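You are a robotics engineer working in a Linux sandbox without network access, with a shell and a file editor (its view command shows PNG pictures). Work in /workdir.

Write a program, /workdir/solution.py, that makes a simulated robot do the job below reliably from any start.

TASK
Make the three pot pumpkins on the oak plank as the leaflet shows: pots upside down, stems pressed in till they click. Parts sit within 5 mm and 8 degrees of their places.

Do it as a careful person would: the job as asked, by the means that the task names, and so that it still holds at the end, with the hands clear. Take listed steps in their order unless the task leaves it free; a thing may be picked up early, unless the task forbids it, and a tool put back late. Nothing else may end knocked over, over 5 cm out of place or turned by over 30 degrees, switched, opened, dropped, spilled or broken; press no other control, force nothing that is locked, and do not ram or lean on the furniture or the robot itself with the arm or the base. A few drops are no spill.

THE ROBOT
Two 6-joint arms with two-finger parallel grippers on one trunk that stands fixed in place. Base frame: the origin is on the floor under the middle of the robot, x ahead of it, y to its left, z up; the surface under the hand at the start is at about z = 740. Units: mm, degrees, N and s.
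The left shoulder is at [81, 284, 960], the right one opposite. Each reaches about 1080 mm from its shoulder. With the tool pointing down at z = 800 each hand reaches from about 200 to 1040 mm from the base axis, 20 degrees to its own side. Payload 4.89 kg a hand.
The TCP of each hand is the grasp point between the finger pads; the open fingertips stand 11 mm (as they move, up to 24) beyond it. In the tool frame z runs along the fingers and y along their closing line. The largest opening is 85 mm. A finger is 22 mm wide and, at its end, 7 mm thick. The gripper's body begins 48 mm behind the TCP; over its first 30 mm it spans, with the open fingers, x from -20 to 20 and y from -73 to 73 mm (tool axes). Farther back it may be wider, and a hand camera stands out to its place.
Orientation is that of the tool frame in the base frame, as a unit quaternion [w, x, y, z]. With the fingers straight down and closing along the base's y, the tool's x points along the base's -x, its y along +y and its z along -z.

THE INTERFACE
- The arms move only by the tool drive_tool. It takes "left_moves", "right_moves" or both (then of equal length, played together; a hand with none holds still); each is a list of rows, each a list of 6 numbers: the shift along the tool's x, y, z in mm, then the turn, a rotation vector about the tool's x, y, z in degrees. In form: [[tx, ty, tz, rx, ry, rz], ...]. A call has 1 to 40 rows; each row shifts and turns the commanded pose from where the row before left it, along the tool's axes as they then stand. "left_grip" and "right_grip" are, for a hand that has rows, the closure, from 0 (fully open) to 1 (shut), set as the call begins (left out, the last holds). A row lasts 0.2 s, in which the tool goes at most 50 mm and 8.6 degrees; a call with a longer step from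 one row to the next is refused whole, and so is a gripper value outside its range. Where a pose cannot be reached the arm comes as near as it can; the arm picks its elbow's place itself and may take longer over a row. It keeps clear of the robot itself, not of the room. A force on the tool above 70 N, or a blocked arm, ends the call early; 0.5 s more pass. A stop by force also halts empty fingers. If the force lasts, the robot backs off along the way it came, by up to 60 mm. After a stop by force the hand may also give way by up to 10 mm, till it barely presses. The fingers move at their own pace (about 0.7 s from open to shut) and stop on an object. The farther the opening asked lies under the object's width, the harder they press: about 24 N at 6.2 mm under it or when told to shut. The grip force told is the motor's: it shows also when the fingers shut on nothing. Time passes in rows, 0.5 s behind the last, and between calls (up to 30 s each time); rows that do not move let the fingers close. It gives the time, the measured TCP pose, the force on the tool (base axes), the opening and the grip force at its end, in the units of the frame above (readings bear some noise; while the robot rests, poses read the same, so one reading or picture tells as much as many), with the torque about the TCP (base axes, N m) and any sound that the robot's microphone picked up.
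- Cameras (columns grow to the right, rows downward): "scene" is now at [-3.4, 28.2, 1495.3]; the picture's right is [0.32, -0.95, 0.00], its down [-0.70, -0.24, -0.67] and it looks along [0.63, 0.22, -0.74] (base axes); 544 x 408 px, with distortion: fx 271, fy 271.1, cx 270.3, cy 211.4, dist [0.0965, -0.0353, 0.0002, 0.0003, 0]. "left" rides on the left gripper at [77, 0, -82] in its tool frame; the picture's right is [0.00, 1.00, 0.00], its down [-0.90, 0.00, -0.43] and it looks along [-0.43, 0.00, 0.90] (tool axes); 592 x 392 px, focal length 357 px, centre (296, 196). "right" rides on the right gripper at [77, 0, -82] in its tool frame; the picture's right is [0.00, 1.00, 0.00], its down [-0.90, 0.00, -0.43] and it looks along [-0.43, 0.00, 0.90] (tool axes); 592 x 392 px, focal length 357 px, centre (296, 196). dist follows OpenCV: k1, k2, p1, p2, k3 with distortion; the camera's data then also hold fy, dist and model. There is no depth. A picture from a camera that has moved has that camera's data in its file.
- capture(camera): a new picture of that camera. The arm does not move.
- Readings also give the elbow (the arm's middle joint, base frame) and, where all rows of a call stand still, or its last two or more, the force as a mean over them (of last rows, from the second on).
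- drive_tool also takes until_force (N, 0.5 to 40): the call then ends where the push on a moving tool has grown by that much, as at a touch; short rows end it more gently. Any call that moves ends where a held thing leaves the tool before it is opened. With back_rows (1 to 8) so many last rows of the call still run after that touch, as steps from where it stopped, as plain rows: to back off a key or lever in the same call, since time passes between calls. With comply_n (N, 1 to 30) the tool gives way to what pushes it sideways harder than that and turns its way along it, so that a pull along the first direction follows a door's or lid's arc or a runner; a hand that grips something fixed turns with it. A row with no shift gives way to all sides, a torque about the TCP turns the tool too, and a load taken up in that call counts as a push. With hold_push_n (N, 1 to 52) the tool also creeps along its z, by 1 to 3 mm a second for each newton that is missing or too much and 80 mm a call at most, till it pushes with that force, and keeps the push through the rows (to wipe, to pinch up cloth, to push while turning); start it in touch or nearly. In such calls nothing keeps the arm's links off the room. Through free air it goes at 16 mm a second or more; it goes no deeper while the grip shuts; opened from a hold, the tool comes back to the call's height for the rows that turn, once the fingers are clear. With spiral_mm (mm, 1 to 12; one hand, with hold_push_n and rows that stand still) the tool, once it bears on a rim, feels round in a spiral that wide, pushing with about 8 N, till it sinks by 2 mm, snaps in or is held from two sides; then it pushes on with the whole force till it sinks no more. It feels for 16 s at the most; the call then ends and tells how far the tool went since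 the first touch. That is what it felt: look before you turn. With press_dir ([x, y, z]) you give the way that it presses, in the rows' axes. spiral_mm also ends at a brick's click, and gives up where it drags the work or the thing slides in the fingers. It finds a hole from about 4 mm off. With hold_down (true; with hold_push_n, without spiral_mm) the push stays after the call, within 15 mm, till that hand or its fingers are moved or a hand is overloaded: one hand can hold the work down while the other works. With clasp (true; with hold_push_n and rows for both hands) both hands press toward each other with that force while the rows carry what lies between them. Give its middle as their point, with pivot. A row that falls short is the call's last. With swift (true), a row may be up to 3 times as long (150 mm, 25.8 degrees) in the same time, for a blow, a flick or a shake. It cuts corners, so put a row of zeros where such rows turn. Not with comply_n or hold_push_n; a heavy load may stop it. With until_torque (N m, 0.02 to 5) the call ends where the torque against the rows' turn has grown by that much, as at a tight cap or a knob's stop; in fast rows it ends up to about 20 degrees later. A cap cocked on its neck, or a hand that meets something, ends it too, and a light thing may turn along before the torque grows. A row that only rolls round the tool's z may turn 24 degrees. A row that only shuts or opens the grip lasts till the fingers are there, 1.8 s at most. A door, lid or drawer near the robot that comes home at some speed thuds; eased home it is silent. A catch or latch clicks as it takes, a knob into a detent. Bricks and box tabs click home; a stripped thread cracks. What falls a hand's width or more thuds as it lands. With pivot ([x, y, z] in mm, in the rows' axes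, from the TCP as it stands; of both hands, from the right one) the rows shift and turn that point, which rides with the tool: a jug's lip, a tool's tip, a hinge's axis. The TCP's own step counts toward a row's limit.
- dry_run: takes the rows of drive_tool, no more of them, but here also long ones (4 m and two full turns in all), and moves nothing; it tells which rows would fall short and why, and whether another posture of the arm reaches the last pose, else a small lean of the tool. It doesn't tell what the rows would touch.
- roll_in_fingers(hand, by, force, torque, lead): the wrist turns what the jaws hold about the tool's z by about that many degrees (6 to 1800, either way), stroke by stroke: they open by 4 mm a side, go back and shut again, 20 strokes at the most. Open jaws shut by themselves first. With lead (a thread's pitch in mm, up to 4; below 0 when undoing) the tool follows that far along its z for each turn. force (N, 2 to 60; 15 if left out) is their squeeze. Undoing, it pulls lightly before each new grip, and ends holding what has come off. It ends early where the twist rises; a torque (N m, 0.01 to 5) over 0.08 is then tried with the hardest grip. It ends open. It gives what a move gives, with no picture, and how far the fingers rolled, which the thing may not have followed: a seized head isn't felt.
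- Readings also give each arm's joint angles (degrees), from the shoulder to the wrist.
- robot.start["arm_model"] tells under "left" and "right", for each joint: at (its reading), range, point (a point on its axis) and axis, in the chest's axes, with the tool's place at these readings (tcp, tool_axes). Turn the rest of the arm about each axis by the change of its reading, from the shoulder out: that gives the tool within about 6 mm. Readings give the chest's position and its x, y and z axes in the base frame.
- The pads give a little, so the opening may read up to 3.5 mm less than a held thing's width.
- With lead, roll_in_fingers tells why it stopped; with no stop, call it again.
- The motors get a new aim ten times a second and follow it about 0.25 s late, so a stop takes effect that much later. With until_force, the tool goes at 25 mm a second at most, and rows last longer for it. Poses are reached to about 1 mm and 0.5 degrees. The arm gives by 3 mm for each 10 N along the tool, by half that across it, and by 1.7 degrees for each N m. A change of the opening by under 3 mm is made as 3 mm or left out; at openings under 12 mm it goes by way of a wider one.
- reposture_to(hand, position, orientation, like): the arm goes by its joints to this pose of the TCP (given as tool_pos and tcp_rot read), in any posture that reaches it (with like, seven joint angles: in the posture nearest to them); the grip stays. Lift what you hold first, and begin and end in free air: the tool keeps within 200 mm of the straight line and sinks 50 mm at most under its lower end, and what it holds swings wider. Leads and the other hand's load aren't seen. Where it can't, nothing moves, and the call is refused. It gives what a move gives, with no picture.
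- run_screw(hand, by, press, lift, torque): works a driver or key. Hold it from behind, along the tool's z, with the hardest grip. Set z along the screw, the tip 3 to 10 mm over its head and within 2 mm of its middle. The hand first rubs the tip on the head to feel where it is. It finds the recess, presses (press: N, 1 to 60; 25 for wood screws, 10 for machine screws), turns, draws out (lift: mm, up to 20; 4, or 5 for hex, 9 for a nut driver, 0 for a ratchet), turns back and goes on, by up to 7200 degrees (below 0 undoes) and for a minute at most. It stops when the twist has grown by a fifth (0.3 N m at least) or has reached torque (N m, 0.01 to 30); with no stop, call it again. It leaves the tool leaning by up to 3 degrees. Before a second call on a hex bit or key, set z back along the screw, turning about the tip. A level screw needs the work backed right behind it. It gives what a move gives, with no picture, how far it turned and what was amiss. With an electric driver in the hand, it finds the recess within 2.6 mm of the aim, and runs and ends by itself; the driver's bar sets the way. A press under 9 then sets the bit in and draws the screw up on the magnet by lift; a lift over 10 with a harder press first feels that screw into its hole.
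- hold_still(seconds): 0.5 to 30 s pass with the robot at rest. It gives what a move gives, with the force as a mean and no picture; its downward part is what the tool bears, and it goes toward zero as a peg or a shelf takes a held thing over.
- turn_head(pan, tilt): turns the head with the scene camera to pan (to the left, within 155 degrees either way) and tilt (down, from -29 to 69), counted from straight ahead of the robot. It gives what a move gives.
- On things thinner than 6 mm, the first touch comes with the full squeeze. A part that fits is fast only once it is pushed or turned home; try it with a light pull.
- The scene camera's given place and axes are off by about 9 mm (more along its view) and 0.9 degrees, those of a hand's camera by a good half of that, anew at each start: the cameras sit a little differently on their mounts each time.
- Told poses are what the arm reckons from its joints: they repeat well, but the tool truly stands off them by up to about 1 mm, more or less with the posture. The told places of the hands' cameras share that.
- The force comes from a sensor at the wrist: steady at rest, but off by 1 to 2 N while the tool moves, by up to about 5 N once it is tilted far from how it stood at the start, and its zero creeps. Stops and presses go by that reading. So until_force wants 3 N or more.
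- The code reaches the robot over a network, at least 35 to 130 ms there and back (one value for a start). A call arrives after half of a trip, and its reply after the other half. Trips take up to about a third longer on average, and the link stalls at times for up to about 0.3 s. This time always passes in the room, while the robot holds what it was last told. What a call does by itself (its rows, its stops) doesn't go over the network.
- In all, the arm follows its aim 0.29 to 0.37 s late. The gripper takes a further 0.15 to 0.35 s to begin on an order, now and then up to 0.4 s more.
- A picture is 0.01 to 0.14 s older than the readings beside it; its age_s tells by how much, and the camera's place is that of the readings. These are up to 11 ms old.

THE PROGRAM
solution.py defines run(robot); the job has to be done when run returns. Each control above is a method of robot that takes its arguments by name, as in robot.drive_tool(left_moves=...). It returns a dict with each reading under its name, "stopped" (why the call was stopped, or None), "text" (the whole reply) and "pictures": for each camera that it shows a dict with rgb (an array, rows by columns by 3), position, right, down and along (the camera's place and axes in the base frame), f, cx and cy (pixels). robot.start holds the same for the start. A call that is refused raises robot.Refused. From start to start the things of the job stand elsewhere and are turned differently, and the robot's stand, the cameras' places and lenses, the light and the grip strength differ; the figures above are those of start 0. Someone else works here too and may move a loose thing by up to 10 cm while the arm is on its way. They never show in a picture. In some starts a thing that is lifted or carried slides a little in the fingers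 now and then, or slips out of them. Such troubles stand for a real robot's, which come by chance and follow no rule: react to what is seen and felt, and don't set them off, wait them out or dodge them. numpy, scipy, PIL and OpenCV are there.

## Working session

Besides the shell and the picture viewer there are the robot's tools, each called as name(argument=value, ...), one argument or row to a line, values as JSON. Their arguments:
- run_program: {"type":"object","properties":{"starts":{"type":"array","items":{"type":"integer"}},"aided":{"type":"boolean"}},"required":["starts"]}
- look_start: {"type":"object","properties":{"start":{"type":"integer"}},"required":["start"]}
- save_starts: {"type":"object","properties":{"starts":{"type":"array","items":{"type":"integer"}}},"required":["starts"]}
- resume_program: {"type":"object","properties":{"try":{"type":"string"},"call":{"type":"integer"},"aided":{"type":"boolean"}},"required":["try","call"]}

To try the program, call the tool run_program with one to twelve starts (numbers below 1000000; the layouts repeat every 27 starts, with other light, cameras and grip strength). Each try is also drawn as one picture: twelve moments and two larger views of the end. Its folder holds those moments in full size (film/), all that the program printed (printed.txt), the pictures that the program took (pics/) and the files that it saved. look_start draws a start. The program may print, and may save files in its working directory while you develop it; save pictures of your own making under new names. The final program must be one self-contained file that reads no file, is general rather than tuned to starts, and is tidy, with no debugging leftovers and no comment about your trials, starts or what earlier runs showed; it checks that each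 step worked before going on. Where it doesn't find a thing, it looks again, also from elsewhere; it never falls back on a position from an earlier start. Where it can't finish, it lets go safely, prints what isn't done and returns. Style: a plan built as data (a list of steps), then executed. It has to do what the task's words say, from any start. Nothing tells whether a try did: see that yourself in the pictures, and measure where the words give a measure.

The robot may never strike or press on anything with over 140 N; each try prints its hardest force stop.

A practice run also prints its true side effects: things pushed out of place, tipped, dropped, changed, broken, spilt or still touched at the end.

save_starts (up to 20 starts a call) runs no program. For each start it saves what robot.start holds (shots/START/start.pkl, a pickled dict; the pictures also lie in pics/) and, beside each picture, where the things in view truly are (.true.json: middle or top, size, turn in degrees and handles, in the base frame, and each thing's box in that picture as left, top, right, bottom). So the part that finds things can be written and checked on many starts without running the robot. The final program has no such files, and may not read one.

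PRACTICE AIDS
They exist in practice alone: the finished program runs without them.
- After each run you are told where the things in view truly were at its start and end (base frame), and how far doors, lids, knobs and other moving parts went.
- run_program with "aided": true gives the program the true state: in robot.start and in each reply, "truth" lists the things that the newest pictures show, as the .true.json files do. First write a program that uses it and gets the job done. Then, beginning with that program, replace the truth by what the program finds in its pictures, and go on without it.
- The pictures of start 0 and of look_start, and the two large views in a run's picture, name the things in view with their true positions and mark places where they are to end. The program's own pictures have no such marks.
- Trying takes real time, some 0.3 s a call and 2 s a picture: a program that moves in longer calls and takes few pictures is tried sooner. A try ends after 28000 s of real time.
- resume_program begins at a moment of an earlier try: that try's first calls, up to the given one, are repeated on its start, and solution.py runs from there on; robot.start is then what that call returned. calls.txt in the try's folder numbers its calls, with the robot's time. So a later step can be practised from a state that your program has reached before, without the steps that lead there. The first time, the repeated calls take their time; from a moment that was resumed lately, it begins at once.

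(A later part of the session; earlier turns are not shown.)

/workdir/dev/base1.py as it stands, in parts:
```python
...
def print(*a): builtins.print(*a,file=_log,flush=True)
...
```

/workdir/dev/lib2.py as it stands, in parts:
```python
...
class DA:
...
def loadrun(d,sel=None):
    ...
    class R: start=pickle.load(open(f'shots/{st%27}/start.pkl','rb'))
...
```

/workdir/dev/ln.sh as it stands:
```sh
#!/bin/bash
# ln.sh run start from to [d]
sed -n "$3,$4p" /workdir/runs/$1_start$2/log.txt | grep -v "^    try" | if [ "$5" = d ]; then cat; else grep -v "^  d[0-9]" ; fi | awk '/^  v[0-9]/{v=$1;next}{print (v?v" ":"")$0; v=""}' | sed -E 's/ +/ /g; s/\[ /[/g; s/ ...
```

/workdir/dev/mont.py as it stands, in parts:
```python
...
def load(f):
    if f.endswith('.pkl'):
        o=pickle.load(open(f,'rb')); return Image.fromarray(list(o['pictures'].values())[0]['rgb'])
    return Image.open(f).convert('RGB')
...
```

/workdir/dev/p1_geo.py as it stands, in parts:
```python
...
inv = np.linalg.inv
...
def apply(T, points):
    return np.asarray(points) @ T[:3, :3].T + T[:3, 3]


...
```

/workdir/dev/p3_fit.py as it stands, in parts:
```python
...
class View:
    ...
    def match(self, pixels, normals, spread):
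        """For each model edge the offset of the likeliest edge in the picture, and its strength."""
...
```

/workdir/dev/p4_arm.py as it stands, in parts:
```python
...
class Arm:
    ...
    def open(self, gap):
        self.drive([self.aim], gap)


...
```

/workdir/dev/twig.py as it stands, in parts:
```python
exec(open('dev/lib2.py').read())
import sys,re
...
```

```bash
cd /workdir && cat > dev/t20.py <<'E'
exec(open('dev/lib2.py').read())
import re
for d in sorted(glob.glob('runs/015_*')):
    L=open(d+'/log.txt').read().split('\n'); out={}
    for a,b in zip(L,L[1:]):
        m=re.match(r'  v(\d+)',b); k=re.match(r'  d\d+ t=\S+ (.) n=\d+ to \[(.*?)\] err \[(.*?)\]',a)
        if m and k and int(m[1])<30:
            V,_=loadrun(d,[int(m[1])]); v=V[int(m[1])]; p=np.array(k[2].split(),float)+np.array(k[3].split(),float)
            out.setdefault(v.arm.name,[]).append(np.r_[apply(inv(v.tool),p),v.focal])
    print(d[-2:],{h:np.median(x,0).round(1).tolist() for h,x in out.items()},[re.sub(' +',' ',l[11:]) for l in L if l.startswith('calib')])
E
OMP_NUM_THREADS=1 python3 dev/t20.py; python3 - <<'E'
import pickle,numpy as np
from scipy.spatial.transform import Rotation as R
for s in range(0,27,4):
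    d=pickle.load(open(f'/workdir/shots/{s}/start.pkl','rb'))
    for h in ('left','right'):
        p=d['pictures'][h]; w,*v=d[h+'_tcp_rot']; Rm=R.from_quat([*v,w]).as_matrix(); print(s,h,(Rm.T@(np.array(p['position'])-d[h+'_tool_pos'])).round(1),(Rm.T@p['along']).round(3),p['f'],end=' | ')
    print()
E
```

```text
54 {'right': [0.4, -0.5, -0.0, 357.2], 'left': [1.5, -0.1, -2.9, 357.2]} ['left [ 2.7 -2.3 -15.9 -0.2 -0.1 -0.3] 899 0.2', 'right [-0.2 -1.5 -0.1 -0. -0.3 -0.6] 1186 0.22']
55 {'right': [-0.5, -0.1, 0.1, 357.2], 'left': [0.3, -0.2, 0.2, 357.2]} ['left [ 2.8 -2.3 -5.2 -0.3 0.2 -0.1] 777 0.2', 'right [-2.6 0.5 0.8 0.3 0.1 -0. ] 2389 0.16']
56 {'right': [-0.1, 0.4, -0.2, 357.2], 'left': [0.1, -0.2, 0.2, 357.2]} ['left [ 3.7 2.5 0.8 -0.2 -0.2 -0.6] 564 0.23', 'right [-4. -1.2 -1.1 -0.3 0.3 -0.7] 1618 0.22']
57 {'right': [0.2, -0.4, -0.1, 357.2], 'left': [0.1, 0.0, 0.3, 357.2]} ['left [-6.3 -0.5 -2.6 -0.1 0.2 -0.4] 1066 0.17', 'right [ 5.6 1.2 7.1 0.7 -0. -0.1] 1926 0.13']
58 {'right': [-0.6, -0.2, -0.2, 357.2], 'left': [0.0, 0.3, 0.2, 357.2]} ['left [-6.1 6. 1.3 -0.1 -0.1 -0. ] 810 0.2', 'right [-2. 7.1 0.6 -0.2 -0.2 0.5] 879 0.24']
59 {'right': [-0.2, 0.3, -0.1, 357.2], 'left': [-0.0, 0.0, 0.3, 357.2]} ['left [ 2.9 3.2 -0.5 -0. -0.1 0.2] 507 0.26', 'right [-4.1 -0.3 -1.2 -0.4 -0.6 0.1] 3041 0.18']
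60 {'right': [0.4, -0.4, -0.1, 357.2], 'left': [0.1, 0.2, 0.3, 357.2]} ['left [ 5.3 -2.6 -5.9 0.9 -0.2 -0.4] 858 0.18', 'right [ 5.6 2.2 -4. -0.1 -0.3 -0.1] 1247 0.23']
61 {'right': [-0.1, -0.4, -0.1, 357.2], 'left': [-0.1, 0.2, 0.2, 357.2]} ['left [-8.8 1.7 3.8 0.1 0.1 -0. ] 723 0.19', 'right [ 0.9 -0.7 -3.9 0.3 -0.5 0. ] 2034 0.21']
62 {'right': [0.1, 0.3, 0.1, 357.2], 'left': [0.0, -0.2, 0.2, 357.2]} ['left [ 1.3 2.8 -6.4 0.3 -0.6 0.3] 532 0.23', 'right [ 2. 1.8 6.2 0.5 0. -0.4] 1144 0.19']
0 left [ 77.2  -0.1 -81.5] [-0.429 -0.001  0.903] 357.2 | 0 right [ 76.3   0.3 -81.3] [-0.429 -0.001  0.903] 357.2 | 
4 left [ 76.4   0.3 -81.6] [-0.429  0.001  0.903] 357.2 | 4 right [ 77.6   0.  -81.1] [-0.429  0.001  0.903] 357.2 | 
8 left [ 77.2  -0.3 -81.6] [-0.428  0.001  0.904] 357.2 | 8 right [ 76.7   0.5 -81.2] [-0.429  0.     0.903] 357.2 | 
12 left [ 77.2  -0.1 -81.6] [-0.431 -0.     0.902] 357.2 | 12 right [ 76.2   0.4 -81.3] [-0.431 -0.     0.902] 357.2 | 
16 left [ 77.3  -0.2 -81.2] [-0.43  -0.     0.903] 357.2 | 16 right [ 76.4  -0.2 -81.7] [-0.429 -0.001  0.903] 357.2 | 
20 left [ 77.2  -0.5 -81.2] [-0.43  -0.001  0.903] 357.2 | 20 right [ 76.9   0.3 -81.1] [-0.43  -0.     0.903] 357.2 | 
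24 left [ 77.1  -0.2 -81.7] [-0.43  -0.001  0.903] 357.2 | 24 right [ 76.3   0.3 -81.4] [-0.43  -0.     0.903] 357.2 | 
```

```bash
cd /workdir && python3 -c "
import pickle,glob
o=pickle.load(open(sorted(glob.glob('runs/005_start0/cap*.pkl'))[2],'rb')); print(o.keys(), o['text'][:300])"; n=$(grep -n "STEP.*yellow" runs/015_start54/log.txt | head -1 | cut -d: -f1); dev/ln.sh 015 54 $n $((n+420)) | grep -v "^plan\|confirm board" | head -48
```

```text
dict_keys(['stopped', 'text', 'taken', 'truth', 'pictures']) taken
STEP Step(picture=4, action=set_down, part=yellow leaf, boss=1, turn=200) call 560
v168 measure middle pot e=0.66 n=249 at [848.9 168. 793.9] tilt 0 yaw 105 ERR [-0.1 1. 0.9] T 0 yaw 112.0
v170 measure second collar e=0.63 n=299 at [847.5 166.4 832.7] tilt 0 yaw -88 ERR [0.5 0.4 0.7] T 0 yaw -90.0
sits? second collar [1.6 -1.4 1.7] 0.0 1.4
v171 confirm yellow leaf e=0.83 n=133 at [721.2 56.1 765.7] tilt 0 yaw -90 ERR [0.2 0.1 -0.3] T 0 yaw -90.0
v172 hold yellow leaf e=0.77 n=126 at [721.1 54.5 795.] tilt 2 yaw -92 ERR [0.1 0.5 -1.] T 2 yaw -92.0 change [0.8 -0.2 -1.9 -0.6 1.9 1.7]
v173 hold yellow leaf e=0.78 n=126 at [833.8 160.9 865.5] tilt 1 yaw 110 ERR [-0.2 0.9 -0.5] T 1 yaw 110.0 change [-0.3 -0.1 -0.1 -0.1 1.1 -0.]
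confirm middle pot e=0.68 n=61 at [849.2 167.8 794.] tilt 0 yaw 105 ERR [0.2 0.8 1.] T 0 yaw 112.0
lowered yellow leaf 4.0
mishap in hand: the yellow leaf met something on its way down
v174 hold yellow leaf e=0.77 n=126 at [716. 154.6 792.7] tilt 1 yaw -45 ERR [-0. 0.6 -0.3] T 1 yaw -45.0 change [-0.1 0. -0.1 -0.1 0.8 -0.]
lowered yellow leaf 3.5
v176 measure yellow leaf e=0.84 n=266 at [716.6 156.6 766.] tilt 0 yaw -45 ERR [0.6 1.6 0.] T 0 yaw -45.0
sits? yellow leaf [28.9 141.8 -71.7] 0.0 155.3
v177 confirm yellow leaf e=0.83 n=133 at [716.4 155.9 765.7] tilt 0 yaw -45 ERR [0.4 0.9 -0.3] T 0 yaw -45.0
v178 hold yellow leaf e=0.77 n=126 at [716.6 155. 794.9] tilt 1 yaw -46 ERR [0.6 1. -1.1] T 2 yaw -46.0 change [1.1 -0.2 -2.2 0.1 1.1 0.7]
v179 hold yellow leaf e=0.77 n=126 at [833.8 160.3 864.8] tilt 0 yaw 110 ERR [-0.2 0.3 -0.2] T 0 yaw 110.0 change [-0.2 -0. -0.1 0.1 0.8 0.1]
confirm middle pot e=0.68 n=61 at [849.2 167.7 794.1] tilt 0 yaw 105 ERR [0.2 0.7 1.1] T 0 yaw 112.0
lowered yellow leaf 4.0
mishap in hand: the yellow leaf met something on its way down
v180 hold yellow leaf e=0.78 n=126 at [715.2 154.2 792.8] tilt 0 yaw -45 ERR [0.2 0.2 -0.2] T 1 yaw -45.0 change [-0. 0.1 -0.1 0.1 0.4 0.1]
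lowered yellow leaf 3.5
mishap in hand: the yellow leaf met something on its way down
v181 hold yellow leaf e=0.75 n=123 at [702.8 159.2 794.1] tilt 5 yaw -12 ERR [-0.2 1.2 -0.9] T 7 yaw -12.0 change [1.6 -0.6 -2.8 -3. -5.4 11.5]
v182 hold yellow leaf e=0.75 n=123 at [707.4 67.3 792.4] tilt 0 yaw -15 ERR [0.4 0.3 -0.6] T 2 yaw -15.0 change [0.2 -0. -0.2 -0.2 -0.2 0.2]
lowered yellow leaf 4.3
mishap in hand: the yellow leaf met something on its way down
v183 hold yellow leaf e=0.75 n=123 at [704.2 158.4 791.] tilt 1 yaw -0 ERR [0.2 0.4 -1.] T 1 yaw 0.0 change [-0.1 -0.1 -0.1 -0.3 1.2 0.1]
lowered yellow leaf 4.0
mishap in hand: the yellow leaf met something on its way down
v185 measure yellow leaf e=0.83 n=266 at [706.1 160.6 765.5] tilt 0 yaw -0 ERR [0.1 0.6 -0.5] T 0 yaw 0.0
sits? yellow leaf [28.6 142. -72.3] 0.0 110.4
v186 confirm yellow leaf e=0.83 n=133 at [706.1 160.4 765.3] tilt 0 yaw -0 ERR [0.1 0.4 -0.7] T 0 yaw 0.0
v187 hold yellow leaf e=0.76 n=126 at [704.7 160. 794.5] tilt 1 yaw 1 ERR [-0.3 1. -1.5] T 2 yaw 1.0 change [1.7 -0.1 -2.4 0.3 1.4 -0.8]
v188 hold yellow leaf e=0.76 n=126 at [833.4 161.2 864.5] tilt 0 yaw 110 ERR [-0.6 0.2 -0.5] T 1 yaw 110.0 change [0. -0. -0.3 -0.1 0.6 -0.1]
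confirm middle pot e=0.71 n=59 at [849. 167.9 794.1] tilt 0 yaw 105 ERR [0. 0.9 1.1] T 0 yaw 112.0
lowered yellow leaf 3.9
mishap in hand: the yellow leaf met something on its way down
v189 hold yellow leaf e=0.74 n=122 at [701.8 158.8 793.2] tilt 1 yaw 24 ERR [-0.2 0.8 -0.8] T 2 yaw 24.0 change [0.4 0.5 -1.2 2.3 -0.9 -9.2]
v190 hold yellow leaf e=0.74 n=121 at [697.4 156.9 792.2] tilt 0 yaw 30 ERR [0.4 0.9 -0.8] T 1 yaw 30.0 change [0. 0. 0. 0.3 -0.2 -0.]
lowered yellow leaf 3.7
mishap in hand: the yellow leaf met something on its way down
v191 hold yellow leaf e=0.75 n=121 at [697.1 156.5 791.8] tilt 1 yaw 30 ERR [0.1 0.5 -1.2] T 1 yaw 30.0 change [-0.3 0.1 0. 0.3 1.4 -0.1]
lowered yellow leaf 3.8
mishap in hand: the yellow leaf met something on its way down
v192 hold yellow leaf e=0.74 n=121 at [697.5 157.2 791.3] tilt 0 yaw 30 ERR [-0.5 0.2 -0.7] T 0 yaw 30.0 change [-0.1 0. -0.1 0.2 0.7 0.]
lowered yellow leaf 4.3
mishap in hand: the yellow leaf met something on its way down
```

```bash
cd /workdir; ls; wc -l dev/p*.py; cat dev/build.sh; cat dev/p1_geo.py
```

```text
__pycache__
dev
pics
runs
shots
solution.py
start0
tab.py
  287 dev/p1_geo.py
   74 dev/p2a_hand.py
  156 dev/p2b_kit.py
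  192 dev/p3_fit.py
   35 dev/p3b_calib.py
  167 dev/p4_arm.py
  305 dev/p5_bench.py
  140 dev/p6_plan.py
  282 dev/p7_work.py
 1638 total
#!/bin/bash
# usage: build.sh dev|final [extra files]
cd /workdir/dev
if [ "$1" = final ]; then cat p[1-9]*.py | grep -v '# DEV' > ../solution.py; else shift; cat p[1-9]*.py d_notes.py "$@" > ../solution.py; fi
python3 -m py_compile ../solution.py && wc -l ../solution.py
"""Builds the three pot pumpkins of the leaflet on the oak plank.

Every part is found by fitting its shape to the edges in the hand cameras'
pictures.  A planner picks the arm, the grasp and, where one grasp cannot turn
a part far enough, a place to set it down in between.  Units: mm, degrees, N.
"""
import itertools
from collections import namedtuple
from functools import lru_cache

import cv2
import numpy as np
from scipy.ndimage import maximum_filter
from scipy.optimize import least_squares
from scipy.spatial.transform import Rotation

# ---------------------------------------------------------------- geometry

X, Y, Z = np.eye(3)
inv = np.linalg.inv
norm = np.linalg.norm


def unit(v):
    v = np.asarray(v, float)
    return v / np.maximum(norm(v, axis=-1, keepdims=True), 1e-9)


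def shift(x=0.0, y=0.0, z=0.0):
    T = np.eye(4)
    T[:3, 3] = x, y, z
    return T


def pose(position, R):
    T = shift(*position)
    T[:3, :3] = R
    return T


def turn(axis, degrees):
    return pose((0, 0, 0), Rotation.from_rotvec(unit(axis) * degrees, degrees=True).as_matrix())


def twist(six):
    """The pose given by a shift and a rotation vector."""
    return pose(six[:3], Rotation.from_rotvec(six[3:], degrees=True).as_matrix())


def untwist(T):
    return np.r_[T[:3, 3], Rotation.from_matrix(T[:3, :3]).as_rotvec(degrees=True)]


def apply(T, points):
    return np.asarray(points) @ T[:3, :3].T + T[:3, 3]


def angle(a, b):
    return np.degrees(np.arccos(np.clip(unit(a) @ unit(b), -1, 1)))


def heading(v):
    return np.degrees(np.arctan2(v[1], v[0]))


def wrap(degrees, period=360):
    return (degrees + period / 2) % period - period / 2


def ring(count):
    a = np.arange(count) * 2 * np.pi / count
    return np.c_[np.cos(a), np.sin(a), 0 * a]


def spaced(length, step):
    """Fractions that spread points evenly over a length."""
    count = max(1, round(length / step))
    return (np.arange(count)[:, None] + 0.5) / count


def straight(start, end, count):
    """Poses along a straight line, turning evenly."""
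    step = untwist(inv(start) @ end)
    return np.array([start @ twist(step * t) for t in np.linspace(0, 1, count + 1)])


# ------------------------------------------------------------------ shapes
# A shape gives the signed distance of points from it and, for an eye, points
# on the edges that a picture may show, with the edges' directions.

class Field:
    """Signed distance from a plane polygon."""
    SCALE = 4

    def __init__(self, polygon):
        self.low = polygon.min(0) - 20
        self.size = np.ceil((polygon.max(0) + 20 - self.low) * self.SCALE).astype(int)
        inside = np.zeros(self.size[::-1], np.uint8)
        cv2.fillPoly(inside, [np.int32((polygon - self.low) * self.SCALE * 16)], 1, shift=4)
        self.grid = (cv2.distanceTransform(1 - inside, cv2.DIST_L2, 5)
                     - cv2.distanceTransform(inside, cv2.DIST_L2, 5)) / self.SCALE

    def __call__(self, u, v):
        u, v = (u - self.low[0]) * self.SCALE, (v - self.low[1]) * self.SCALE
        i, j = np.clip(u, 0, self.size[0] - 1), np.clip(v, 0, self.size[1] - 1)
        return self.grid[(j + 0.5).astype(int), (i + 0.5).astype(int)] + np.hypot(u - i, v - j) / self.SCALE


class Lathe:
    """A solid turned about z from (radius, z) corners, anticlockwise."""

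    def __init__(self, profile, creases=()):
        self.profile = np.array(profile, float)
        self.creases = creases
        outline = self.profile
        if outline[0, 0] == 0:
            outline = np.r_[outline, outline[::-1] * (-1, 1)]
        self.field = Field(outline)
        radius, top = self.profile.max(0)
        self.box = np.array([(-radius, -radius, self.profile[:, 1].min()), (radius, radius, top)])
        self.sides = np.roll(self.profile, -1, 0) - self.profile
        self.normals = unit(self.sides[:, ::-1] * (1, -1))

    def bent(self, points):
        return points

    def distance(self, p):
        return self.field(np.hypot(p[..., 0], p[..., 1]), p[..., 2])

    def skin(self, step):
        stations = np.vstack([np.linspace(corner, corner + side, int(norm(side) / step) + 1, endpoint=False)
                              for corner, side in zip(self.profile, self.sides) if max(corner[0], side[0]) > 0])
        return self.bent(np.vstack([r * ring(int(2 * np.pi * r / step) + 1) + z * Z for r, z in stations]))

    def edges(self, eye, step):
        points, ways = [], []
        out = unit(eye * (1, 1, 0))
        for i, ((r, z), side, (nr, nz)) in enumerate(zip(self.profile, self.sides, self.normals)):
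            if r == 0:
                continue
            cosine = (nr * r - nz * (eye[2] - z)) / (nr * (eye @ out) + 1e-9)
            if nr > 0.05 and abs(cosine) < 1:
                along = (r, z) + side * spaced(norm(side), step)
                for sign in (-1, 1):
                    radial = cosine * out + sign * np.sqrt(1 - cosine ** 2) * np.cross(Z, out)
                    points.append(along[:, :1] * radial + along[:, 1:] * Z)
                    ways.append(np.tile(unit(side[0] * radial + side[1] * Z), (len(along), 1)))
            before = self.normals[i - 1]
            if before[0] * nz - before[1] * nr > 0:
                radial = ring(max(10, int(2 * np.pi * r / step)))
                faces = [n[0] * (radial @ eye - r) + n[1] * (eye[2] - z) > 0 for n in (before, (nr, nz))]
                shown = faces[0] | faces[1] if i in self.creases else faces[0] ^ faces[1]
                points.append(r * radial[shown] + z * Z)
                ways.append(np.cross(Z, radial[shown]))
        points, ways = np.vstack(points), np.vstack(ways)
        return self.bent(points), unit(self.bent(points + 0.1 * ways) - self.bent(points))


class Twig(Lathe):
    """A turned solid that bends above z = 0 and has a knot, given as a shape and its pose.

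    spine: rows of z, the axis' x and y there, and how the cross section slopes along x and y.
    """

    def __init__(self, profile, creases, spine, knot):
        super().__init__(profile, creases)
        self.spine, self.knot = np.array(spine, float), knot

    def warp(self, p):
        x, y, slope_x, slope_y = (np.interp(p[..., 2], self.spine[:, 0], column) for column in self.spine.T[1:])
        return np.stack([x, y, slope_x * p[..., 0] + slope_y * p[..., 1]], -1)

    def bent(self, points):
        return points + self.warp(points)

    def distance(self, p):
        shape, T = self.knot
        return np.minimum(super().distance(p - self.warp(p - self.warp(p))), shape.distance(apply(inv(T), p)))

    def skin(self, step):
        shape, T = self.knot
        return np.r_[super().skin(step), apply(T, shape.skin(step))]

    def edges(self, eye, step):
        (shape, T), (points, ways) = self.knot, super().edges(eye, step)
        more, more_ways = shape.edges(apply(inv(T), eye), step / 2)
        return np.r_[points, apply(T, more)], np.r_[ways, more_ways @ T[:3, :3].T]


class Wires:
    """A solid whose edges are fixed closed lines."""

    def __init__(self, loops):
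        self.loops = [np.array(loop, float) for loop in loops]
        every = np.vstack(self.loops)
        self.box = np.array([every.min(0), every.max(0)])
        self.sampled = {}

    def edges(self, eye, step):
        if step not in self.sampled:
            points, ways = [], []
            for loop in self.loops:
                sides = np.roll(loop, -1, 0) - loop
                ends = np.cumsum(norm(sides, axis=1))
                at = spaced(ends[-1], step)[:, 0] * ends[-1]
                i = np.searchsorted(ends, at)
                ways.append(unit(sides[i]))
                points.append(loop[i] + sides[i] - (ends[i] - at)[:, None] * ways[-1])
            self.sampled[step] = np.vstack(points), np.vstack(ways)
        return self.sampled[step]

    def skin(self, step):
        return self.edges(Z, step)[0]


class Sheet(Wires):
    """A flat part with a hole at its origin; it lies between two heights, its outline is the first loop."""

    def __init__(self, loops, hole, low, high):
        super().__init__([*loops, hole[0] * ring(40) + hole[1] * Z])
        self.field, self.hole, self.low, self.high = Field(self.loops[0][:, :2]), hole[0], low, high
        self.box[0, 2] = 0

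    def distance(self, p):
        across = np.maximum(self.field(p[..., 0], p[..., 1]), self.hole - np.hypot(p[..., 0], p[..., 1]))
        upward = np.maximum(self.low - p[..., 2], p[..., 2] - self.high)
        return np.hypot(np.maximum(across, 0), np.maximum(upward, 0)) + np.minimum(np.maximum(across, upward), 0)


class Block(Wires):
    """A box between two corners, with round holes (x, y, radius) in its top; its outline may lie lower by a bevel."""

    def __init__(self, low, high, holes=(), bevel=0.0):
        corners = [(low[0], low[1]), (high[0], low[1]), (high[0], high[1]), (low[0], high[1])]
        super().__init__([[(x, y, high[2] - bevel) for x, y in corners]]
                         + [r * ring(40) + (x, y, high[2]) for x, y, r in holes])
        self.box = np.array([low, high], float)
        self.holes = holes

    def distance(self, p):
        d = np.maximum(self.box[0] - p, p - self.box[1])
        d = norm(np.maximum(d, 0), axis=-1) + np.minimum(d.max(-1), 0)
        for x, y, r in self.holes:
            d = np.maximum(d, r - np.hypot(p[..., 0] - x, p[..., 1] - y))
        return d

    def skin(self, step):
        axes = [np.linspace(a, b, int(np.ceil((b - a) / step)) + 1) for a, b in self.box.T]
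        grid = np.stack(np.meshgrid(*axes), -1).reshape(-1, 3)
        return grid[((grid == self.box[0]) | (grid == self.box[1])).any(1)]


class Group:
    """Shapes fixed to one another, each at its offset."""

    def __init__(self, members):
        self.members = [(shape, np.array(offset, float)) for shape, offset in members]
        corners = np.vstack([shape.box + offset for shape, offset in self.members])
        self.box = np.array([corners.min(0), corners.max(0)])

    def distance(self, p):
        return nearest([(shape, shift(*offset)) for shape, offset in self.members], p)

    def edges(self, eye, step):
        found = [(shape.edges(eye - offset, step), offset) for shape, offset in self.members]
        return np.vstack([e[0] + offset for e, offset in found]), np.vstack([e[1] for e, _ in found])

    def skin(self, step):
        return np.vstack([shape.skin(step) + offset for shape, offset in self.members])


def nearest(solids, points, far=15.0):
    """Signed distance, up to far, of points from the nearest of some (shape, pose) pairs."""
    flat = points.reshape(-1, 3)
    best = np.full(len(flat), far)
    low, high = flat.min(0, initial=np.inf), flat.max(0, initial=-np.inf)
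    for shape, T in solids:
        middle = apply(T, (shape.box[0] + shape.box[1]) / 2)
        half = abs(T[:3, :3]) @ (shape.box[1] - shape.box[0]) / 2 + far
        if (middle + half < low).any() or (middle - half > high).any():
            continue
        near = np.flatnonzero(abs(flat[:, 2] - middle[2]) < half[2])
        near = near[(abs(flat[near, :2] - middle[:2]) < half[:2]).all(1)]
        if len(near):
            best[near] = np.minimum(best[near], shape.distance((flat[near] - T[:3, 3]) @ T[:3, :3]))
    return best.reshape(points.shape[:-1])
```

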